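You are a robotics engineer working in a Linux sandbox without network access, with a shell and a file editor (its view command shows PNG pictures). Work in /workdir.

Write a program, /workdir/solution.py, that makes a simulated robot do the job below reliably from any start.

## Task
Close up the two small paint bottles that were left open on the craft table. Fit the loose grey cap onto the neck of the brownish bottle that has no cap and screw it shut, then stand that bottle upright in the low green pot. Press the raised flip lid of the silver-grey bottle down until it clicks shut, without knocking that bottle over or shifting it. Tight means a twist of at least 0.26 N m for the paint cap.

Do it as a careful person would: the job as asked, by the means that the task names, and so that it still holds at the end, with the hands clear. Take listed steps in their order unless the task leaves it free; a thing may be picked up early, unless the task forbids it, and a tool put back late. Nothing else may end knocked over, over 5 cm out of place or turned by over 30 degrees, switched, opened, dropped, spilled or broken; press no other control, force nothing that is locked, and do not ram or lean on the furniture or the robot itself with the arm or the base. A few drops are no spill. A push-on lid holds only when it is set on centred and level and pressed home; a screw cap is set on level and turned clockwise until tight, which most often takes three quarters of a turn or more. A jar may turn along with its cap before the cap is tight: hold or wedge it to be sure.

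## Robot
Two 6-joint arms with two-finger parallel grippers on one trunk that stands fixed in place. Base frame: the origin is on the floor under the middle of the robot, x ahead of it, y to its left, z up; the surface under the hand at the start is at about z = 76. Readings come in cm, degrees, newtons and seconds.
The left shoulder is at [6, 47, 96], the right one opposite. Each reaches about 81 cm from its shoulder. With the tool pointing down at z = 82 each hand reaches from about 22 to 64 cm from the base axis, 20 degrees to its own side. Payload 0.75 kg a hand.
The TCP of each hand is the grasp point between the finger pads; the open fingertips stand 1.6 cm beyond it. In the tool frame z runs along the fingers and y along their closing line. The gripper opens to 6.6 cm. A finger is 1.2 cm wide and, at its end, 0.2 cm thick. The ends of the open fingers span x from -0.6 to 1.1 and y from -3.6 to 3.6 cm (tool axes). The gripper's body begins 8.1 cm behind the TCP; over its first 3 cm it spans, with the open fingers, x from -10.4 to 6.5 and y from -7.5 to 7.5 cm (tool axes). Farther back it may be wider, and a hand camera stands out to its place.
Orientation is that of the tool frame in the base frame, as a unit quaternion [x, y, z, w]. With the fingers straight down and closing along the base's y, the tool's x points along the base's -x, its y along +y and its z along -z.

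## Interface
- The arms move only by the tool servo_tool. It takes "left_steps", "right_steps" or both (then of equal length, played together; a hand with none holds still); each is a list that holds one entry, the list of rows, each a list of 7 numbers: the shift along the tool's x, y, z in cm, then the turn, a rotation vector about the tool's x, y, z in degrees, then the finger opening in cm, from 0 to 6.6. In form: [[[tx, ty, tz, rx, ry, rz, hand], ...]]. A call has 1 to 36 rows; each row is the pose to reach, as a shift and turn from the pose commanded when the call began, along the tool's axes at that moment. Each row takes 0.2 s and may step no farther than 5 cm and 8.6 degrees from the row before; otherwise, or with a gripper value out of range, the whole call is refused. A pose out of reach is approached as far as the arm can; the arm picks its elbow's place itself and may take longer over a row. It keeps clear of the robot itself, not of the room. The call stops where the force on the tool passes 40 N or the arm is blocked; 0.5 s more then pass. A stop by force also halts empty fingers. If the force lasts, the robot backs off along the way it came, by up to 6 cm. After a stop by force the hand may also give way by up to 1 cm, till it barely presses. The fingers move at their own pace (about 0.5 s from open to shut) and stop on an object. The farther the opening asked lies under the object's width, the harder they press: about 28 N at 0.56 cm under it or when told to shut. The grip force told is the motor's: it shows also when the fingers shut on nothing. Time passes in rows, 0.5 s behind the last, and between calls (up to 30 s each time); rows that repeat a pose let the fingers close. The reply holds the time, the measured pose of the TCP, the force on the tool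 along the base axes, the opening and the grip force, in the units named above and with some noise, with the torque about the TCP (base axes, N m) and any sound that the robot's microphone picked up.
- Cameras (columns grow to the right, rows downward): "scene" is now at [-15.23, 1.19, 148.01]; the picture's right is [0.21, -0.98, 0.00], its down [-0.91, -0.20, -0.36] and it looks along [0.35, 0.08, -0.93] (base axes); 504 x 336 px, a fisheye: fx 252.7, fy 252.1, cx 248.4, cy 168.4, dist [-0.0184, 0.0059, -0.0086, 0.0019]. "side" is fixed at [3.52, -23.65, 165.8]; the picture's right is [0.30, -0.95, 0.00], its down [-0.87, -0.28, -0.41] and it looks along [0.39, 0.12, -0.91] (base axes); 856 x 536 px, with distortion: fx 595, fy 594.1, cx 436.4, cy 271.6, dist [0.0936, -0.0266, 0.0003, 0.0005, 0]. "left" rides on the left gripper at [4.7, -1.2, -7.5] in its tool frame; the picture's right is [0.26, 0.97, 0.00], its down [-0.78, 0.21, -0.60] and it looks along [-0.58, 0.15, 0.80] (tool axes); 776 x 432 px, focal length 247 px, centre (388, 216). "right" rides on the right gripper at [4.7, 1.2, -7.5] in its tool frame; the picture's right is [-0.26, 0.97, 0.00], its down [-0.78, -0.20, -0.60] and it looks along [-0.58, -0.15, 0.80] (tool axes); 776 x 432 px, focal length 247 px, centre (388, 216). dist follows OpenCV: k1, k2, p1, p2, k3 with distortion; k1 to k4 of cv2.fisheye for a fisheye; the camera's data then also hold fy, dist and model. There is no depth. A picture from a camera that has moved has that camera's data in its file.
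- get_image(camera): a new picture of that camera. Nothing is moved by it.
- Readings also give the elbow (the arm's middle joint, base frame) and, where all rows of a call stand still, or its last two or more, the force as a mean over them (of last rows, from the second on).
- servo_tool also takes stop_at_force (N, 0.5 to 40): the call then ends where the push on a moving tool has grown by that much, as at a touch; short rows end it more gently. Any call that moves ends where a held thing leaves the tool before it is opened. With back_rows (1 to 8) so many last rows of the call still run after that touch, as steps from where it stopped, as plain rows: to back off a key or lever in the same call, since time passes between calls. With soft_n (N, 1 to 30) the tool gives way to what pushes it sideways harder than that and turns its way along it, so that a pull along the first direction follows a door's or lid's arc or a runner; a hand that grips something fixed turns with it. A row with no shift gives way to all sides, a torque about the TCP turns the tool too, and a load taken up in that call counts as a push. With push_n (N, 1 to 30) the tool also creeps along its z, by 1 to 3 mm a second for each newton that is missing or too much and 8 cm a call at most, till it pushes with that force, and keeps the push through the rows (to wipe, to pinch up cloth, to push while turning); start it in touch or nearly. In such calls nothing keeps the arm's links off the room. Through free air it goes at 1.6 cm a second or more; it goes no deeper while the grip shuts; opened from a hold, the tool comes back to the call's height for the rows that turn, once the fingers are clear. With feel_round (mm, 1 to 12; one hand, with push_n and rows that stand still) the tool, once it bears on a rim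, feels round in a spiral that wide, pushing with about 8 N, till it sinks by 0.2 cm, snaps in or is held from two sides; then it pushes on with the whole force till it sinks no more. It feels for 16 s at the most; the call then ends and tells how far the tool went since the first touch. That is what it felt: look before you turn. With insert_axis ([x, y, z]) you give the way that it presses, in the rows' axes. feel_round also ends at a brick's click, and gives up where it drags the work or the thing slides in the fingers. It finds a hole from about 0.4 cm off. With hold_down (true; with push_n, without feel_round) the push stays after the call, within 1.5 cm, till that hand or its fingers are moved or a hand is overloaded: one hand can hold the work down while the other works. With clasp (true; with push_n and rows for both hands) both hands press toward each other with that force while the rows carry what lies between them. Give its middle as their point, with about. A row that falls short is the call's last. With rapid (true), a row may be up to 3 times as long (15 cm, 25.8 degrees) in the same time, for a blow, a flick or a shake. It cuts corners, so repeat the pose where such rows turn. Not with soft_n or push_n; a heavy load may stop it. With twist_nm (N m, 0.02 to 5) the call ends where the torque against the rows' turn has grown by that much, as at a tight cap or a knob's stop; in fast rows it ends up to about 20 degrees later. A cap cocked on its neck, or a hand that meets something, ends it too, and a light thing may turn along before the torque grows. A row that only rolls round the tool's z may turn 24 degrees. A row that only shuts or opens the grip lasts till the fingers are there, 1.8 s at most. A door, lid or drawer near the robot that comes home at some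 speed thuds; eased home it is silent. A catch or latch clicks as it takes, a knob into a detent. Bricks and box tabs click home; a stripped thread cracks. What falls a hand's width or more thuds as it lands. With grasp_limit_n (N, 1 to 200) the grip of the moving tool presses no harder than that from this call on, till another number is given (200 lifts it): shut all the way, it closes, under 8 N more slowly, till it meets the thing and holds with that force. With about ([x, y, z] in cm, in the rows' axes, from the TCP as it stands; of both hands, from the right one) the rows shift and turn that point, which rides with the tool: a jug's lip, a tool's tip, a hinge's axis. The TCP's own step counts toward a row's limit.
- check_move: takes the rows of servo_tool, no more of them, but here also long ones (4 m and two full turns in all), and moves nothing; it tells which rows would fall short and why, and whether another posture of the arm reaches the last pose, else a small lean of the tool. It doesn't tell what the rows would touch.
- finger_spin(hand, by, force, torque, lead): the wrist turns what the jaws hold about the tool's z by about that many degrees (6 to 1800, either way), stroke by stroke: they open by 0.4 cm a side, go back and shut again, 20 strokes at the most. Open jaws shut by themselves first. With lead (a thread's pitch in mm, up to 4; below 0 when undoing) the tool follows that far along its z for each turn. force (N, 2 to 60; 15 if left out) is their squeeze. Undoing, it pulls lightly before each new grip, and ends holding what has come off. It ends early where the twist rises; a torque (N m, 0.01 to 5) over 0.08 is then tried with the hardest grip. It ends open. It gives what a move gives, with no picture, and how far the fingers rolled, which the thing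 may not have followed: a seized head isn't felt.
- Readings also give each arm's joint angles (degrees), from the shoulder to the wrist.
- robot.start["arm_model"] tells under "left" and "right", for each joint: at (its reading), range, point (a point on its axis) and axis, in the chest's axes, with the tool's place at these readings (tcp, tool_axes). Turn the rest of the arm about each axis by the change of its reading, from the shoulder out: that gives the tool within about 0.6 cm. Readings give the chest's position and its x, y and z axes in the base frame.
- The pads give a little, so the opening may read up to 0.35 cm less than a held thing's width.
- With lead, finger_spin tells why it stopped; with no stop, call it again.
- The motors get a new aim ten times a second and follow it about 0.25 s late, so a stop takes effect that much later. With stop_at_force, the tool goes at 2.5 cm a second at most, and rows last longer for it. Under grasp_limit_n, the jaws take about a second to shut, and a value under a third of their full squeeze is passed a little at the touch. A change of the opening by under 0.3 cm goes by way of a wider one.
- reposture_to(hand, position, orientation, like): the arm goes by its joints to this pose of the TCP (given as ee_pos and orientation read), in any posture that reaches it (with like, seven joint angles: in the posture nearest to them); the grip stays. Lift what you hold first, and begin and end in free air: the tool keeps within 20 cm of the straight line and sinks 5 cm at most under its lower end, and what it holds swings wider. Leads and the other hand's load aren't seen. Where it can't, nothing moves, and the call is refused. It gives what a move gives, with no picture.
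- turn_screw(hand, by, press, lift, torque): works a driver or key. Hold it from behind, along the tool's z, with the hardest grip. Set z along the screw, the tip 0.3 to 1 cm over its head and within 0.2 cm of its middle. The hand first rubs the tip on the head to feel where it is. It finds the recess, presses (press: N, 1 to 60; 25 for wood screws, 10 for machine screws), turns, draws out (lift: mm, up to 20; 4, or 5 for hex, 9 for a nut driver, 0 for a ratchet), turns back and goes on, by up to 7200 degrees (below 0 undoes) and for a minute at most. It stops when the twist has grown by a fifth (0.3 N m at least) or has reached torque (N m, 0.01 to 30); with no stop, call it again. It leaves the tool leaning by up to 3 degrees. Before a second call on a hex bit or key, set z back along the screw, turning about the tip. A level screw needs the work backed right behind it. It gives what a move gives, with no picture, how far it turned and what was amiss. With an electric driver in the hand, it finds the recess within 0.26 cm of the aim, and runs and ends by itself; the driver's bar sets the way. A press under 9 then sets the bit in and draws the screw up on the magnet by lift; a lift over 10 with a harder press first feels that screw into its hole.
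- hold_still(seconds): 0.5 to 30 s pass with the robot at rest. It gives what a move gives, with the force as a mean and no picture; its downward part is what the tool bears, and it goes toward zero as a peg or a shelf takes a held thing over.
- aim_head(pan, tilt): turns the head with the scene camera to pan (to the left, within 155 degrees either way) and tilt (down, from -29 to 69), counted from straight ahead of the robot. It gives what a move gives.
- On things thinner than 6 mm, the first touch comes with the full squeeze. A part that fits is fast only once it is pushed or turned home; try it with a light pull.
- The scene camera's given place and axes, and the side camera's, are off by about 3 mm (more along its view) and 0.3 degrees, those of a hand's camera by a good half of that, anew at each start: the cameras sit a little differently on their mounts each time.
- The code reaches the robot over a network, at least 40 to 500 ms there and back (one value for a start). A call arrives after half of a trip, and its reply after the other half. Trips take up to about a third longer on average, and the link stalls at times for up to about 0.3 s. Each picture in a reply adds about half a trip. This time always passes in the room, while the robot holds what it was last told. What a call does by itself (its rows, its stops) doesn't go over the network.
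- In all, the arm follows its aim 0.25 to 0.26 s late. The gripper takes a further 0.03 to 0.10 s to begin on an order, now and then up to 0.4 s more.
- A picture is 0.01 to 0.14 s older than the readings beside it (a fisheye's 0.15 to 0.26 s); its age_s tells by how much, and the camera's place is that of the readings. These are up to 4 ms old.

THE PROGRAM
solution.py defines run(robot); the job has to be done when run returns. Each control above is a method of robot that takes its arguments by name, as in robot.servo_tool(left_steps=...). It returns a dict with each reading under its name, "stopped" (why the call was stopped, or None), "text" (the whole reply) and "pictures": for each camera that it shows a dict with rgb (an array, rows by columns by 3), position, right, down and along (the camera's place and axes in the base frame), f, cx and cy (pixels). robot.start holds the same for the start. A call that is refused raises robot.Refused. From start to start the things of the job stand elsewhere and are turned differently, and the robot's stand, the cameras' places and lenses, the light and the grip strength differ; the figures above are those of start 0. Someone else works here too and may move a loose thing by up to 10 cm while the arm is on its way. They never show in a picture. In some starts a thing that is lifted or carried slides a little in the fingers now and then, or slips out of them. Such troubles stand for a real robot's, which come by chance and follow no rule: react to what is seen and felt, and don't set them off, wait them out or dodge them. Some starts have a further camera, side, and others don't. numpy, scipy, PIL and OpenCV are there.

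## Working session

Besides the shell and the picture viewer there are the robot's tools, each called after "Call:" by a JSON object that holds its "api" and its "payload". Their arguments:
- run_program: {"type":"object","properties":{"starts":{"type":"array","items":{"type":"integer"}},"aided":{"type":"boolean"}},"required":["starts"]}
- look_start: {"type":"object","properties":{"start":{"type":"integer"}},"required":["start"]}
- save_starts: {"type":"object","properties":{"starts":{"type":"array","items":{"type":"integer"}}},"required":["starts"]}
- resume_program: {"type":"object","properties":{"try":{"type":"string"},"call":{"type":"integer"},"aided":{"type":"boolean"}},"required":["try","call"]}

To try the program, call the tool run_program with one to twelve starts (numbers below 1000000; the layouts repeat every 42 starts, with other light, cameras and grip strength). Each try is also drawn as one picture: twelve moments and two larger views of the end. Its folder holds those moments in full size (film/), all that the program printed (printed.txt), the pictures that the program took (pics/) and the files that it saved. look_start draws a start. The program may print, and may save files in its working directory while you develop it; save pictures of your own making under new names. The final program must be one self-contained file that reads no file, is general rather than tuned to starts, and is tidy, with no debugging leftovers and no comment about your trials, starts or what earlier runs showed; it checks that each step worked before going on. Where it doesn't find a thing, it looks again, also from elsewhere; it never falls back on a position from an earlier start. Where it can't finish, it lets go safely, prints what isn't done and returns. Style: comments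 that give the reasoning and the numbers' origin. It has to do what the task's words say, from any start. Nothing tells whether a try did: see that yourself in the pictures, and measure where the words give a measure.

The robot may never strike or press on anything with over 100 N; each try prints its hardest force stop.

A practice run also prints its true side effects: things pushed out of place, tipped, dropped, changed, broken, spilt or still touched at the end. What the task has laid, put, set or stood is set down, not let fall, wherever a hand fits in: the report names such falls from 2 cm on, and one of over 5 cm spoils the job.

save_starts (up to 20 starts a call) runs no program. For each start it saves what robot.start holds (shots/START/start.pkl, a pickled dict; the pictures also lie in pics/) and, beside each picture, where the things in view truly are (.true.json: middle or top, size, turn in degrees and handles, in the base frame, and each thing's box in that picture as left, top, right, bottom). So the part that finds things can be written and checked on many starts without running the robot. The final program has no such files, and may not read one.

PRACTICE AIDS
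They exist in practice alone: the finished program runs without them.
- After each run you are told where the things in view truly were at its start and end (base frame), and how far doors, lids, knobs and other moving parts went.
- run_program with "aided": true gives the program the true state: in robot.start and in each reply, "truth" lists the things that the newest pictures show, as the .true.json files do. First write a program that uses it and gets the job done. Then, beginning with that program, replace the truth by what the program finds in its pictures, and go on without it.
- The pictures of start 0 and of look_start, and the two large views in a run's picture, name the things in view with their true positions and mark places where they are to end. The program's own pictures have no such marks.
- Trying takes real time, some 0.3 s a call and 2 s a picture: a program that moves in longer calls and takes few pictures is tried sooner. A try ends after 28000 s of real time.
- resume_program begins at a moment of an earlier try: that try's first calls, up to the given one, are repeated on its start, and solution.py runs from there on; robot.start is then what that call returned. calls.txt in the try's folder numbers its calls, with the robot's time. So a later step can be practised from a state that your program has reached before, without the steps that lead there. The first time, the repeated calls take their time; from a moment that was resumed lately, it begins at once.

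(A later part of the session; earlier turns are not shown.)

```bash
cd /workdir && wc -l dev/*.py && cat dev/p1_motion.py
```

```text
    45 dev/_fault.py
    77 dev/ba0.py
    73 dev/ba1.py
    51 dev/ba2.py
    13 dev/caplid.py
    75 dev/common.py
    85 dev/dbg.py
    50 dev/design.py
    24 dev/draw.py
     8 dev/ed.py
     8 dev/fault.py
    44 dev/fault_lib.py
    30 dev/lib0.py
    13 dev/miss.py
    15 dev/mont.py
    12 dev/moved.py
    26 dev/off.py
   239 dev/p1_motion.py
   194 dev/p2_camera.py
   166 dev/p3_shapes.py
   600 dev/p4_job.py
    16 dev/seton.py
    17 dev/show.py
    23 dev/sights.py
    15 dev/sum.py
    23 dev/sysid.py
    21 dev/tight.py
    33 dev/x1.py
    17 dev/x2.py
    37 dev/x3.py
    26 dev/x4.py
    33 dev/x5.py
    18 dev/x6.py
    53 dev/x_common.py
  2180 total
from collections import namedtuple
from functools import cached_property

import cv2
import numpy as np
from scipy import ndimage, sparse
from scipy.spatial.transform import Rotation

UP = np.array([0.0, 0.0, 1.0])
TABLE = 76.0        # height of the table top
OPEN = 6.6          # widest opening of a gripper
TIP = 1.6           # the fingertips stand this far beyond the TCP


class Trouble(Exception):
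    """A step did not work; the text says what was seen or felt."""


# ---------------------------------------------------------------- geometry

def unit(v):
    return v / np.maximum(np.linalg.norm(v, axis=-1, keepdims=True), 1e-9)


def turn(rotvec):
    """Rotation matrix of a rotation vector in degrees."""
    return Rotation.from_rotvec(rotvec, degrees=True).as_matrix()


def rotvec(matrix):
    return Rotation.from_matrix(matrix).as_rotvec(degrees=True)


def heading(azimuth):
    return turn(UP * azimuth)[:, 0]


def azimuth_of(v):
    return np.degrees(np.arctan2(v[1], v[0]))


def wrap(angle, period=360.0):
    return (angle + period / 2) % period - period / 2


def above(point, height):
    """The point at that height over the table, plumb with the given one."""
    return np.array([point[0], point[1], TABLE + height])


def apart(a, b):
    """Distance in the table's plane."""
    return np.linalg.norm(np.asarray(a)[..., :2] - np.asarray(b)[..., :2], axis=-1)


def tool_axes(azimuth, pitch=90.0):
    """Fingers toward the azimuth, dipped by the pitch, closing level, the camera underneath."""
    return turn(UP * azimuth) @ turn([0.0, 90.0 + pitch, 0.0])


# ---------------------------------------------------------------- the arms

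class Link:
    """The robot together with its newest readings."""

    def __init__(self, robot):
        self.robot = robot
        self.readings = dict(robot.start)
        self.clicks = 0     # how many the microphone has picked up

    def call(self, control, **arguments):
        try:
            reply = getattr(self.robot, control)(**arguments)
        except self.robot.Refused as refusal:
            raise Trouble(str(refusal)) from refusal
        self.readings.update(reply)
        self.clicks += "click" in str(reply.get("heard"))
        return reply


class Arm:
    """One arm, steered by where its tool truly is."""

    JOINTS = [0, 1, 3, 4, 5, 6]     # the third of the seven listed joints is a dummy
    # Friction: a joint follows only once its command leads it by about this many degrees
    # (half the dead band between command and reading, rounded down against overshoot).
    LEAD = np.array([0.08, 0.9, 0.35, 0.1, 0.1, 0.1])

    def __init__(self, link, side):
        self.link, self.side = link, side
        model = link.readings["arm_model"][side]
        chest = np.array(link.readings["chest position"])
        self.zero = np.array(model["at"])[self.JOINTS]
        self.limits = np.array(model["range"])[self.JOINTS]
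        self.points = np.array(model["point"])[self.JOINTS] + chest
        self.axes = unit(np.array(model["axis"])[self.JOINTS])
        self.tcp = np.array(model["tcp"]) + chest
        self.tool = turn(rotvec(np.array(model["tool_axes"]).T))
        self.shoulder = self.points[1]
        self.offset = np.zeros(6)   # true joint angles less their readings
        self.mount = np.zeros(6)    # shift and turn of the camera on its mount
        self.opening = OPEN

    def read(self, name):
        return np.array(self.link.readings[f"{self.side}_{name}"], float)

    def forward(self, q):
        """Place, axes and Jacobian (cm and degrees per degree) of the tool at joint angles q."""
        rot, shift, axes, points = np.eye(3), np.zeros(3), [], []
        for axis, point, step in zip(self.axes, self.points,
                                     turn(self.axes * (q - self.zero)[:, None])):
            axes.append(rot @ axis)
            points.append(rot @ point + shift)
            shift = shift + rot @ (point - step @ point)
            rot = rot @ step
        place = rot @ self.tcp + shift
        jacobian = np.hstack([np.radians(np.cross(axes, place - np.array(points))), axes]).T
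        return place, rot @ self.tool, jacobian

    def inverse(self, place, axes, q):
        """Joint angles near q that give this pose, or None if it is out of reach."""
        for _ in range(40):
            now, now_axes, jacobian = self.forward(q)
            miss = np.r_[place - now, rotvec(axes @ now_axes.T)]
            if np.abs(miss).max() < 0.004:
                break
            step = np.linalg.solve(jacobian.T @ jacobian + 1e-4 * np.eye(6), jacobian.T @ miss)
            q = q + step / max(1.0, np.abs(step).max() / 15)
        inside = np.all((q > self.limits[:, 0]) & (q < self.limits[:, 1]))
        return q if inside and np.abs(miss).max() < 0.1 else None

    def joints(self):
        """Joint readings, sharpened by the TCP's reading, which is rounded more finely."""
        q = self.read("joint angles")[self.JOINTS]
        place, _, jacobian = self.forward(q)
        return q + np.linalg.pinv(jacobian[:3], rcond=0.05) @ (self.read("ee_pos") - place)

    def pose(self):
        return self.forward(self.joints() + self.offset)[:2]

    def bearing(self, point):
        """Azimuth in which the arm stretches to reach the point."""
        return azimuth_of(point - self.shoulder)

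    def rows(self, rows, openings=None, **options):
        """Play rows of servo_tool, by default with the present opening; returns why they stopped."""
        openings = np.broadcast_to(self.opening if openings is None else openings, len(rows))
        self.opening = openings[-1]
        steps = {f"{self.side}_steps": [np.c_[rows, openings].astype(float).tolist()]}
        return self.link.call("servo_tool", **steps, **options)["stopped"]

    def follow(self, path):
        """Run through true joint angles, each joint's command leading it across its friction.

        The lead is taken back at the end, for under a standing lead the joints creep on.
        """
        for part in np.array_split(np.array(path) - self.offset, len(path) // 28 + 1):
            q, lead, aims = self.joints(), np.zeros(6), []
            start, start_axes, _ = self.forward(q)
            for target in part:
                lead = np.clip(lead + 8 * (target - q), -self.LEAD, self.LEAD)
                aims.append(target + lead)
                q = target
            poses = map(self.forward, aims + 2 * aims[-1:] + [q])
            stopped = self.rows([np.r_[(place - start) @ start_axes, rotvec(start_axes.T @ axes)]
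                                 for place, axes, _ in poses])
            if stopped:
                raise Trouble(stopped)

    def line(self, place, axes, pace, q=None):
        """Joint angles along the straight way to a pose, pace cm or 6 degrees a row."""
        q = self.joints() + self.offset if q is None else q
        start, start_axes, _ = self.forward(q)
        swing = rotvec(axes @ start_axes.T)
        count = int(max(np.linalg.norm(place - start) / pace, np.linalg.norm(swing) / 6)) + 1
        path = []
        for part in np.arange(1, count + 1) / count:
            q = self.inverse(start + part * (place - start), turn(part * swing) @ start_axes, q)
            if q is None:
                raise Trouble(f"the {self.side} arm does not reach {np.round(place)}")
            path.append(q)
        return path

    def move(self, place, axes=None, pace=3.0, within=None):
        """Go straight to a pose; with `within`, correct until the TCP is that close (cm)."""
        axes = self.pose()[1] if axes is None else axes
        for tried in range(5):
            self.follow(self.line(place, axes, pace))
            miss = np.linalg.norm(self.pose()[0] - place)
            if not within or miss < within:
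                return
            if tried and miss > 1.0:
                raise Trouble(f"something holds the {self.side} hand up")

    def swing(self, place, axes):
        """Go to a pose by the joints, which passes the straight wrist where no line does."""
        start, q = self.joints() + self.offset, self.posture(place, axes)
        if q is None:
            raise Trouble(f"the {self.side} arm does not reach {np.round(place)}")
        path = [start]
        poses = [self.forward(start)]
        for angles in np.linspace(start, q, 200):
            place, axes, _ = pose = self.forward(angles)
            if (np.linalg.norm(place - poses[-1][0]) > 2.5 or np.abs(angles - path[-1]).max() > 7
                    or np.linalg.norm(rotvec(axes @ poses[-1][1].T)) > 5):
                path.append(angles)
                poses.append(pose)
        self.follow(path[1:] + [q])

    def posture(self, place, axes):
        """Joint angles for a pose with the forearm rolled least, or None if out of reach."""
        waist = self.bearing(place) * self.axes[0, 2]
        found = [self.inverse(place, axes, np.array([waist, 25, 90, 0, wrist, 0.0]))
                 for wrist in (60, -30)]
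        return min((q for q in found if q is not None), key=lambda q: abs(q[3]), default=None)

    def roll_to(self, azimuth):
        """The roll that brings a downward tool to tool_axes(azimuth)."""
        return wrap(azimuth_of(-self.pose()[1][:, 0]) - azimuth)

    def roll(self, angle, pace, **options):
        """Turn about the tool's z, clockwise seen from the wrist, by pace degrees a row."""
        angles = np.linspace(0, angle, int(abs(angle) / pace) + 2)[1:]
        return self.rows([[0, 0, 0, 0, 0, a] for a in [*angles, angle, angle]], **options)

    def twist(self):
        """The torque against a clockwise turn of a downward tool."""
        return self.read("wrist_torque")[2]

    def gap(self):
        return float(self.read("finger_gap"))

    def shut(self):
        self.rows(np.zeros((4, 6)), 0.0)

    def open(self, opening=OPEN):
        """Open the fingers, in the smallest steps at first, so as not to drag a light thing."""
        openings = np.minimum(self.gap() + np.repeat([0, 0.35, 0.7, 1.05, OPEN], 2), opening)
        self.rows(np.zeros((len(openings), 6)), np.maximum(openings, 0))
```

```bash
cd /workdir && cat dev/p4_job.py
```

```text
# ---------------------------------------------------------------- looking and handling

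# Poses of the TCP: x, y, height over the table, azimuth, pitch. Those of the survey cover the
# table in reach and turn every joint by a different amount, so that its error stands out.
SURVEY = {
    "right": [(32, -42, 20, 40, 50), (36, -38, 20, 40, 50), (40, -48, 20, 30, 110),
              (38, -34, 24, 70, 110), (40, -34, 24, 20, 110), (50, -40, 24, -30, 110),
              (50, -22, 20, -90, 110), (34, -30, 20, -30, 60), (28, -20, 20, -10, 50),
              (36, 0, 20, -20, 60), (30, 2, 20, 50, 60), (36, -8, 24, 20, 100),
              (34, -28, 24, 20, 90)],
    "left": [(30, 20, 20, -90, 60), (48, 20, 20, -90, 50), (32, 6, 20, -90, 100),
             (30, -6, 20, -30, 70), (28, -4, 20, 10, 40), (36, 6, 24, -20, 100),
             (44, 10, 29, 70, 110)]}
PARK = {"right": (32, -38, 22, 10, 85), "left": (30, 26, 24, -40, 70)}
CLEAR = 17.0        # with the TCP this high, the fingertips pass 2 cm over the raised lid
# The left hand holds a bottle high on its body, nearly level, to leave room above it.
HOLD_HEIGHT, HOLD_PITCH = 5.6, 12.5
# Height of the TCP over a thing's foot; on a cap the fingertips stay just over its lower edge.
GRASP_HEIGHT = {BROWN: 6.5, CAP: 2.0, CAPPED: 10.1}
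BODY_GAP, CAP_GAP = 3.2, 2.7    # what the fingers read on a bottle's body and on a cap

# A gripper as balls (x, y, z, radius in tool axes): fingers and their rail, camera, motor, wrist.
HAND = np.array(
    [(0, side * y, z, radius) for side in (-1, 1) for y, z, radius in
     [(3.6, 1, 0.7), (4.1, -1, 1.2), (4.8, -3.2, 1.9), (5.2, -5.8, 2.3),
      (5.6, -10, 2.2), (2, -10, 2.2)]]
    + [(4.5, 0, -9, 2.3), (-8.5, 0, -12, 2.9), (-4.5, 0, -12, 2.5)]
    + [(0, 0, z, 4) for z in (-14, -20, -26)])


def hand_balls(places, axes):
    """The balls of a hand at all these places of its TCP."""
    return np.vstack([np.c_[place + HAND[:, :3] @ axes.T, HAND[:, 3]] for place in places])


def gap_between(balls, others):
    distances = np.linalg.norm(balls[:, None, :3] - others[:, :3], axis=-1)
    return (distances - balls[:, None, 3] - others[:, 3]).min()


def hover(place, axes):
    """From where a steep hand comes down to a place: along its fingers, for up to 8 cm."""
    rise = max(TABLE + CLEAR - place[2], 0)
    return place + rise * UP + max(rise / axes[2, 2], -8) * axes[:, 2] * [1, 1, 0]


def way_down(place, axes):
    return np.linspace(hover(place, axes), place, 4)


class Places(dict):
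    """Where the foot of each thing was seen last."""

    def __missing__(self, thing):
        raise Trouble(f"the {thing.name} is not to be found")


class Worker:
    """Both arms and what they know of the table. The right hand carries, the left one holds."""

    def __init__(self, robot):
        self.link = Link(robot)
        self.left, self.right = Arm(self.link, "left"), Arm(self.link, "right")
        self.calibrated = False
        self.surveys = 0
        self.at = Places()
        self.fallen = {}        # the axis of each thing that does not stand upright
        self.load = None        # the thing in the right hand,
        self.seat = None        # its foot and axis in the tool's frame,
        self.grasp_axes = None  # and the tool's axes when it was picked up

    # ------------------------------------------------------------ looking

    def look(self, arm):
        return View(self.link.call("get_image", camera=arm.side)["pictures"][arm.side], arm)

    def survey(self):
        """Pictures of the table by both hands, from other places than the time before."""
        shift = (0, 2, -2)[self.surveys % 3]
        self.surveys += 1
        views = []
        self.park(self.left)
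        for arm in (self.right, self.left):
            for x, y, height, azimuth, pitch in SURVEY[arm.side]:
                arm.move(above((x - abs(shift), y), height + abs(shift)),
                         tool_axes(azimuth + 5 * shift, pitch))
                views.append(self.look(arm))
            self.park(arm)
        if not self.calibrated and min(calibrate([self.left, self.right], views)) < 200:
            raise Trouble("too few marks on the table show to calibrate the arms")
        self.calibrated = True
        return views

    @staticmethod
    def refit(view, shape, foot, spread=0.4, axis=UP, tilt=0.0):
        """The pose of a thing that is expected there; it must show, or it has been moved."""
        fit = shape.fit([view], foot, spread, axis, tilt)
        if fit.score < STILL_THERE:
            raise Trouble(f"the {shape.name} does not show where it should be")
        return fit

    def note(self, thing, foot, axis):
        self.at[thing], self.fallen[thing] = foot, axis
        if upright(axis):
            del self.fallen[thing]

    def sight(self, arm, thing, shape=None):
        """Measure a thing's place anew; each arm does so itself, as they differ by 2 to 7 mm."""
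        view = self.look(arm)
        fit = self.refit(view, shape or thing, self.at[thing], [0.4, 0.4, 0.2],
                         self.fallen.get(thing, UP), 3.0 * (thing in self.fallen))
        if apart(fit.foot, self.at[thing]) > 1.3:
            raise Trouble(f"the {thing.name} is no longer where it was")
        self.note(thing, fit.foot, fit.axis)
        return view, fit.foot

    # ------------------------------------------------------------ room to move

    def room(self, balls, but):
        """How far these balls stay from all things but one, each taken as a cylinder."""
        gaps = [np.hypot(np.maximum(apart(balls, foot) - thing.radius, 0),
                         np.maximum(balls[:, 2] - foot[2] - thing.height, 0)) - balls[:, 3]
                for thing, foot in self.at.items() if thing is not but]
        return np.min(gaps, initial=np.inf)

    def room_at(self, thing, places, axes):
        """The right hand's room as it comes down to these places; -inf if out of its reach."""
        way = np.vstack([way_down(place, axes) for place in places])
        # 1.5 cm of reach stay in hand, and the wrist stays off its stops and its straight pose.
        for place in way + 1.5 * heading(self.right.bearing(places[0])):
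            q = self.right.posture(place, axes)
            if q is None or abs(q[3]) > 70 or q[4] < 15 or abs(q[5]) > 140:
                return -np.inf
        balls, (left, left_axes) = hand_balls(way, axes), self.left.pose()
        return min(self.room(balls, thing), gap_between(balls, hand_balls([left], left_axes)) + 1.5)

    def roomy_axes(self, thing, places, choices):
        """The first choice of axes that leaves 1.5 cm of room, else the one that leaves most."""
        rooms = []
        for axes in choices:
            rooms.append(self.room_at(thing, places, axes))
            if rooms[-1] >= 1.5:
                break
        if max(rooms) < 0:
            raise Trouble(f"the right hand cannot get at the {thing.name}")
        return choices[np.argmax(rooms)]

    def fan(self, place, pitches):
        """Choices of axes for the right hand at a place, those in line with the arm first."""
        return [tool_axes(self.right.bearing(place) + aside, pitch)
                for pitch in pitches for aside in (0, -20, 20, -40, 40, -65, 65, -90)]

    def hurdle(self, thing, start, goal):
        """Height of the tallest thing in the way of one that is carried from start to goal."""
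        way = np.linspace(start, goal, 25)
        return max((other.height for other, foot in self.at.items() if other is not thing
                    and apart(way, foot).min() < thing.radius + other.radius + 0.8), default=0)

    def free_spot(self, thing, wish, hand):
        """A spot near the wish with room for the thing and for the balls hand(spot)."""
        def cost(spot):
            balls = np.vstack([hand(spot)] + [np.r_[spot + height * UP, 4.5] for height in (2, 12)])
            return (0.06 * apart(spot, wish) + 0.15 * self.hurdle(thing, self.at[thing], spot)
                    - min(self.room(balls, thing), 4))
        return min((above((wish[0] + x, wish[1] + y), 0.2)
                    for x in (-2, 0, 3) for y in range(-8, 13, 2)), key=cost)

    # ------------------------------------------------------------ empty hands

    def withdraw(self, arm):
        """Draw an open hand back along its fingers and up, clear of the things."""
        place, axes = arm.pose()
        if axes[2, 2] > -0.45:
            azimuth = azimuth_of(axes[:, 2])
            arm.move(place - 5 * axes[:, 2], pace=1.5)
            place = place - 9 * heading(azimuth)
            arm.move(above(place, 10.5))
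            arm.swing(above(place, 19), tool_axes(azimuth, 55))
        elif place[2] < TABLE + CLEAR - 1:
            arm.move(hover(place, axes), pace=1.5)

    def park(self, arm):
        if arm.opening != OPEN:
            arm.open()
        self.withdraw(arm)
        x, y, height, azimuth, pitch = PARK[arm.side]
        arm.move(above((x, y), height), tool_axes(azimuth, pitch))

    @staticmethod
    def close_on(arm, thing, gap):
        arm.shut()
        if abs(arm.gap() - gap) > 0.45:
            raise Trouble(f"the fingers shut to {arm.gap():.1f} cm, not on the {thing.name}")

    def holding_balls(self, foot):
        """The left hand on its way to hold a bottle that stands there."""
        axes = tool_axes(self.left.bearing(foot), HOLD_PITCH)
        return hand_balls(foot + HOLD_HEIGHT * UP - np.outer([0, 3, 6, 9], axes[:, 2]), axes)

    def hold(self, thing):
        """Grip a bottle from the side with the left hand; returns the sightings on the way."""
        if self.room(self.holding_balls(self.at[thing]), thing) < 0:
            raise Trouble(f"the left hand cannot get at the {thing.name}")
        left = self.left
        azimuth = left.bearing(self.at[thing])
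        axes = tool_axes(azimuth, HOLD_PITCH)
        start = self.at[thing] - 9 * heading(azimuth)
        left.move(above(start, 19), tool_axes(azimuth, 55))
        sightings = [self.sight(left, thing)]
        left.swing(above(start, 10.5), axes)
        for back, within in ((4.0, 0.4), (0.2, 0.15)):
            sightings.append(self.sight(left, thing))
            # A single picture may take the shoulder for the label's edge, 3 mm lower.
            floor = np.median([foot[2] for _, foot in sightings]) - TABLE
            grasp = above(self.at[thing], floor + HOLD_HEIGHT)
            left.move(grasp - back * axes[:, 2], axes, 1.2, within)
        self.close_on(left, thing, BODY_GAP)
        return sightings

    # ------------------------------------------------------------ carrying

    def grasp_point(self, thing, axes):
        """Where the TCP goes. What has fallen is taken at its middle with the very fingertips."""
        if thing in self.fallen:
            return self.at[thing] + self.fallen[thing] * thing.height / 2 - 1.0 * axes[:, 2]
        return self.at[thing] + GRASP_HEIGHT[thing] * UP

    def pick(self, thing, axes):
        """Grip a thing with the right hand, looking twice on the way down."""
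        right = self.right
        right.move(hover(self.grasp_point(thing, axes), axes), axes)
        for back, within in ((4.0, 0.4), (0.0, 0.15)):
            self.sight(right, thing)
            right.move(self.grasp_point(thing, axes) - back * axes[:, 2], axes, 1.5, within)
        place, tool = right.pose()
        by_cap = thing is CAP or (thing is CAPPED and thing not in self.fallen)
        self.close_on(right, thing, CAP_GAP if by_cap else BODY_GAP)
        self.load, self.grasp_axes = thing, axes
        self.seat = (self.at[thing] - place) @ tool, self.fallen.get(thing, UP) @ tool

    def load_pose(self):
        place, axes = self.right.pose()
        return place + axes @ self.seat[0], axes @ self.seat[1]

    def loaded(self):
        return self.load is not None and self.right.gap() > 1.5

    def check_load(self):
        """Look how the load sits, as it may slide down in the fingers; returns the picture."""
        if not self.loaded():
            raise Trouble(f"the {self.load.name} has slipped out")
        view = self.look(self.right)
        foot, axis = self.load_pose()
        fit = self.refit(view, self.load, foot, [0.3, 0.3, 0.6], axis, 3.0)
        place, axes = self.right.pose()
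        self.seat = (fit.foot - place) @ axes, fit.axis @ axes
        return view

    def bring(self, foot, axes=None, pace=1.5, within=None):
        """Move the load's foot there. A lean beyond the 2 degrees of a fit's noise is taken out."""
        axes = self.right.pose()[1] if axes is None else axes
        lean = np.degrees(np.cross(axes @ self.seat[1], UP))
        if upright(axes @ self.seat[1]) and np.linalg.norm(lean) > 3:
            axes = turn(lean) @ axes
        self.right.move(foot - axes @ self.seat[0], axes, pace, within)

    def carry(self, goal, axes):
        """Take the load over the goal, as low as is safe in case it slips."""
        start = self.load_pose()[0] * [1, 1, 0] + goal * UP
        way = np.linspace(start, goal, 25) - axes @ self.seat[0]
        # 1.8 cm: a slide in the fingers of about 1 cm, and the arm's sag.
        lift = (self.hurdle(self.load, start, goal) + 1.8) * UP
        while self.room(hand_balls(way + lift, axes), self.load) < 0.5:
            lift += UP
        self.bring(start + lift, within=0.3)
        self.check_load()
        self.bring(goal + lift, axes)
        self.check_load()

    def put_down(self, foot, axes=None, look=True):
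        """Set the load down, 2.5 mm deeper than needed so that it bears, and draw back."""
        if look:
            self.bring(foot + 1.4 * UP, axes)
            self.check_load()
        self.bring(foot + 0.5 * UP, axes, 1.0, 0.2)
        self.bring(foot - 0.25 * UP, axes, 0.25)
        self.note(self.load, foot, self.load_pose()[1])
        self.load = None
        self.right.open()
        self.withdraw(self.right)

    def shift(self, thing, spot):
        """Move a standing thing to a spot. A leaning hand reaches farther than a plumb one."""
        ends = np.array([self.at[thing], spot]) + GRASP_HEIGHT[thing] * UP
        axes = self.roomy_axes(thing, ends[:1], self.fan(ends[0], (70, 60, 80, 50, 40)))
        self.pick(thing, axes)
        self.carry(spot, axes)
        self.put_down(spot, axes, look=False)
        self.sight(self.right, thing)

    def turn_up(self, thing):
        """Bring a fallen thing one regrasp nearer to standing.

        From a pitch of 130 to one of 40 degrees the hand tips it by a quarter turn, which it can
        do only leaning sideways. A thing that lies otherwise is first laid crosswise to the arm.
        """
        right, axis = self.right, self.fallen[thing]
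        middle = self.at[thing] + axis * thing.height / 2
        along, bearing = azimuth_of(axis), right.bearing(middle)
        if upright(-axis):
            plans = [(bearing + aside, 40, 130) for aside in (-75, 75, -50, 50, -100, 100)]
        else:
            plans = [(along, 130, 40), (along + 180, 40, 130)]
            plans += [(along + half, pitch, pitch) for pitch in (90, 70, 110, 50) for half in (0, 180)]
        rooms = [min(self.room_at(thing, [middle], tool_axes(*plan[:2])), 1.0) for plan in plans]
        azimuth, pitch, last_pitch = plans[np.argmax(rooms)]
        self.pick(thing, self.roomy_axes(thing, [middle], [tool_axes(azimuth, pitch)]))
        axes = tool_axes(right.bearing(above(SPARE_SPOT, 0))
                         + np.copysign(90, wrap(azimuth - bearing)), last_pitch)
        spot = self.free_spot(thing, SPARE_SPOT, lambda spot: hand_balls([spot + 2 * UP], axes))
        foot = thing.resting(spot, axes @ self.seat[1])
        right.move(hover(*right.pose()) + 3 * UP, pace=1.5)
        right.move(hover(foot - axes @ self.seat[0], axes) + 3 * UP, axes, 1.5)
        self.check_load()
        self.put_down(foot, axes)
        self.sight(right, thing)
        self.park(right)

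    def put_back(self):
        if self.loaded():
            foot, now = self.at[self.load], self.load_pose()[0]
            lift = self.hurdle(self.load, now, foot) + 2.0
            for place in (now, foot):
                self.bring(above(place, lift), self.grasp_axes)
            self.put_down(foot, self.grasp_axes, look=False)

    def let_go(self):
        """Put the load back where it came from and park both hands, as far as that goes."""
        for action in (self.put_back, lambda: self.park(self.right), lambda: self.park(self.left)):
            try:
                action()
            except Trouble as trouble:
                print(f"While letting go: {trouble}")
        self.load = None


# ---------------------------------------------------------------- the job

WORK_SPOT = (35, -9)    # here the right hand reaches from straight above, the left from the side
SPARE_SPOT = (38, -22)  # well within the right hand's reach, and off the left hand's way
ON_NECK = 8.05          # height of a tight cap's lower edge; a loose one sits 0.35 cm higher
POT_FLOOR = 0.4
TIGHT = 0.26            # N m, from the task
ATTEMPTS = 5


def is_tight(twists):
    """Whether the twists felt, one for each 3 degrees, show the cap to be tight.

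    The wrist's friction wanders by 0.05 N m, so the mean of the last three has to be twice that
    over the mark. In a weak grip the bottle turns along at about that twist; after 60 degrees
    of this, the highest single one decides.
    """
    felt = max(twists) if len(twists) > 20 else sum(twists[-3:]) / 3
    return felt >= TIGHT + 0.1


class Job(Worker):
    def __init__(self, robot):
        super().__init__(robot)
        self.surveyed = False   # whether self.at can be trusted
        self.bottles = [BROWN]  # what the brown bottle may look like by now
        self.turned = 0.0       # how far the cap has run on its thread
        self.clicked = []       # the azimuth of the flip lid's hinge, each time that it clicked

    def attempt(self, step):
        """Do a step; after trouble let go, look at the whole table again and start it anew."""
        for _ in range(ATTEMPTS):
            try:
                if not self.surveyed:
                    self.find_things()
                step()
                return True
            except Trouble as trouble:
                print(f"Trouble: {trouble}")
                self.surveyed = False
                self.let_go()
        return False

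    # ------------------------------------------------------------ finding

    def find_things(self):
        """Survey the table, and once more from elsewhere if a thing does not show."""
        for _ in range(2):
            views = self.survey()
            found = [self.find(views, [POT]), self.find(views, [SILVER]),
                     self.find(views, self.bottles, may_lie=True)]
            if found[-1] is CAPPED:
                self.forget(CAP)
            else:
                found.append(self.find(views, [CAP], may_lie=True))
            if all(found):
                break
        self.surveyed = True

    def find(self, views, shapes, may_lie=False):
        """Note and return that one of a thing's shapes which shows best, or None."""
        best, kind = None, None
        for directions in [[UP], [heading(a) for a in range(0, 360, 12)]][:1 + may_lie]:
            for shape in shapes:
                fit = shape.search(views, directions)
                if fit and best_of([best, fit]) is fit:
                    best, kind = fit, shape
            if best and best.score > SURE:
                break
        if best:
            self.forget(*shapes)
            self.note(kind, *(cap_pose(views, best) if kind is CAP else best[:2]))
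        return kind

    def forget(self, *things):
        for thing in things:
            self.at.pop(thing, None)
            self.fallen.pop(thing, None)

    def stand_up_fallen(self):
        for thing in list(self.fallen):
            for _ in range(3):
                if thing in self.fallen:
                    self.turn_up(thing)
        if self.fallen:
            raise Trouble("what has fallen does not get upright")

    # ------------------------------------------------------------ the screw cap

    def cap_bottle(self):
        self.stand_up_fallen()
        bottle = CAPPED if CAPPED in self.at else BROWN
        spot = self.free_spot(bottle, WORK_SPOT, self.holding_balls)
        if apart(self.at[bottle], spot) > 2.0:
            self.shift(bottle, spot)
        if bottle is BROWN:
            self.fetch_cap_near()
        self.park(self.right)
        self.hold(bottle)
        # Within 50 degrees of this azimuth the right hand's camera and motor clear the left hand.
        facing = self.left.bearing(self.at[bottle])
        if bottle is BROWN:
            top = self.at[CAP] + GRASP_HEIGHT[CAP] * UP
            self.pick(CAP, self.roomy_axes(CAP, [top], self.fan(top, [90])))
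            self.set_cap_on(tool_axes(facing + 40))
        else:
            self.pick(CAPPED, tool_axes(facing + 40))
        self.load = None
        cap = self.screw_cap(facing + 50, facing - 48)
        self.bottles = [CAPPED]
        self.forget(BROWN, CAP)
        self.at[CAPPED] = cap - ON_NECK * UP
        self.park(self.right)
        self.park(self.left)

    def fetch_cap_near(self):
        """The cap has to be gripped from straight above; move it to where that can be done."""
        top = self.at[CAP] + GRASP_HEIGHT[CAP] * UP
        if not any(self.room_at(CAP, [top], axes) > 0.5 for axes in self.fan(top, [90])):
            self.shift(CAP, self.free_spot(
                CAP, SPARE_SPOT, lambda spot: hand_balls([spot + 2 * UP], self.fan(spot, [70])[0])))

    def set_cap_on(self, axes):
        """Set the cap in the right hand on the neck; it is on when it has sunk 0.55 cm or more."""
        self.bring(self.at[CAP] + 1.8 * UP, within=0.4)
        self.bring(self.at[CAP] + 11.4 * UP, pace=2.0)
        self.bottles, self.turned = [BROWN, CAPPED], 0.0
        for _ in range(3):
            # From 3 cm aside one picture shows both the cap and the neck, so errors cancel.
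            self.bring(self.at[BROWN] + 11.4 * UP - 3.0 * axes[:, 0], axes, 2.0)
            self.at[BROWN] = self.refit(self.check_load(), OPENING, self.at[BROWN], 0.5).foot
            mouth = self.at[BROWN] + BROWN.height * UP
            self.bring(mouth + 1.1 * UP, axes, within=0.2)
            self.bring(mouth + 0.4 * UP, axes, 0.5, 0.12)
            self.right.rows(np.zeros((10, 6)), push_n=8, feel_round=3)
            cap = self.load_pose()[0]
            if mouth[2] - cap[2] > 0.55 and apart(cap, mouth) < 0.7:
                return
            self.bring(above(cap, 11.4))
        raise Trouble("the cap does not sink onto the neck")

    def screw_cap(self, first, last):
        """Turn the gripped cap in strokes between two azimuths until tight; returns its foot.

        A light push makes the hand follow the thread, or it would lift the cap's own flip lid.
        """
        right = self.right
        idle = [0.05]   # the wrist's friction, felt again after each stroke that runs freely
        twists, narrowest = [], np.inf
        for _ in range(10):
            stroke, narrowest = right.roll_to(last), min(narrowest, right.gap())
            if twists or right.roll(stroke, 5, twist_nm=0.2, push_n=4):
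                while right.roll_to(last) > 0 and not is_tight(twists) and len(twists) < 60:
                    right.roll(3, 1.5, push_n=4)
                    twists.append(right.twist() - np.mean(idle))
            else:
                idle.append(right.twist())
                self.turned += stroke
            if is_tight(twists):
                return self.release_cap(first)
            self.regrip_cap(first)
            if right.gap() > narrowest + 0.05:      # a pad lies on that lid's tab, 1.3 mm proud
                self.regrip_cap(first - 55)
        raise Trouble("the cap does not get tight")

    def release_cap(self, azimuth):
        """Let go and roll to the azimuth, well over the left fingers; returns the cap's foot."""
        right, place = self.right, self.right.pose()[0]
        right.open(5.5)
        right.move(place + 1.5 * UP, pace=0.8)
        right.roll(right.roll_to(azimuth), 20)
        return self.refit(self.look(right), CAP, place - GRASP_HEIGHT[CAP] * UP, 0.5).foot

    def regrip_cap(self, azimuth):
        grasp = self.release_cap(azimuth) + (GRASP_HEIGHT[CAP] + 0.2) * UP
        self.right.move(grasp, tool_axes(azimuth), 0.6, within=0.12)
        self.close_on(self.right, CAP, CAP_GAP)

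    # ------------------------------------------------------------ the pot

    def stand_in_pot(self):
        """Carry the bottle by its tight cap, since the fingers do not fit into the pot with it."""
        self.stand_up_fallen()
        ends = np.array([self.at[CAPPED], self.at[POT] + 2 * UP]) + GRASP_HEIGHT[CAPPED] * UP
        axes = self.roomy_axes(CAPPED, ends, self.fan(ends[1], (90, 75, 60)))
        if apart(*ends) > 2.0:
            self.pick(CAPPED, axes)
            self.carry(self.at[POT], axes)
            self.sight(self.right, POT, POT_FROM_ABOVE)
            self.bring(self.at[POT] + (POT.height + 1.3) * UP, axes, within=0.25)
            self.put_down(self.at[POT] + POT_FLOOR * UP, axes)
        else:
            self.right.move(hover(ends[0], axes), axes)
        view, pot = self.sight(self.right, POT, POT_FROM_ABOVE)
        bottle = self.refit(view, CAPPED, self.at[CAPPED], 0.5, UP, 4.0)
        if apart(bottle.foot, pot) > 2.0 or bottle.axis[2] < np.cos(np.radians(8)):
            raise Trouble("the bottle does not stand upright in the pot")
        self.park(self.right)

    # ------------------------------------------------------------ the flip lid

    def shut_lid(self):
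        if not self.lid_is_shut():
            self.press_lid()
            if not self.lid_is_shut():
                raise Trouble("the flip lid has not clicked shut")
        self.park(self.right)

    def look_at_lid(self, shape):
        """A sighting of the silver bottle by the right hand, from the side and above."""
        top = self.at[SILVER] + ON_NECK * UP
        axes = tool_axes(self.right.bearing(top), 45)
        self.right.move(top - 13 * axes[:, 2], axes)
        return self.sight(self.right, SILVER, shape)

    def lid_is_shut(self):
        """Whether the lid has clicked and lies flat, with no hand on the bottle."""
        return bool(self.clicked) and lid_pose([self.look_at_lid(SILVER)], self.clicked)[1] < 15

    def press_lid(self):
        """While the left hand holds the bottle, shut fingers sweep the lid over and press it."""
        right = self.right
        azimuth, _ = lid_pose(self.hold(SILVER) + [self.look_at_lid(COLLAR)])
        foot = self.at[SILVER]
        # The fingertips go down behind the hinge, across 1.3 cm over the shut lid's height, and
        # on to its front half, where a push has most leverage on the catch.
        way = [foot + behind * heading(azimuth) + height * UP
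               for behind, height in [(3.4, 15.5), (3.4, 11.6), (0.0, 11.6), (-0.7, 11.0)]]
        axes = self.roomy_axes(SILVER, np.array(way[1::2]) + 1.2 * UP, self.fan(foot, (55, 45, 35)))
        tip = axes @ [0.5, 0.0, TIP]
        right.shut()
        clicks = self.link.clicks
        for point, pace in zip(way, (2.0, 1.0, 0.4, 0.3)):
            right.move(point - tip, axes, pace, 0.25)
        for depth in np.arange(0.4, 1.7, 0.2):
            if self.link.clicks == clicks:
                right.move(way[-1] - depth * UP - tip, axes, 0.2)
        if self.link.clicks > clicks:
            self.clicked.append(azimuth)
        right.move(above(way[-1], CLEAR) - tip, axes, 1.0)
        right.open()
        self.park(self.left)


def run(robot):
    job = Job(robot)
    capped = job.attempt(job.cap_bottle)
    done = {"screwing the cap on the brown bottle": capped,
            "standing that bottle in the green pot": capped and job.attempt(job.stand_in_pot),
            "shutting the silver bottle's flip lid": job.attempt(job.shut_lid)}
    for step in done:
        print("Done:" if done[step] else "NOT done:", step)
```

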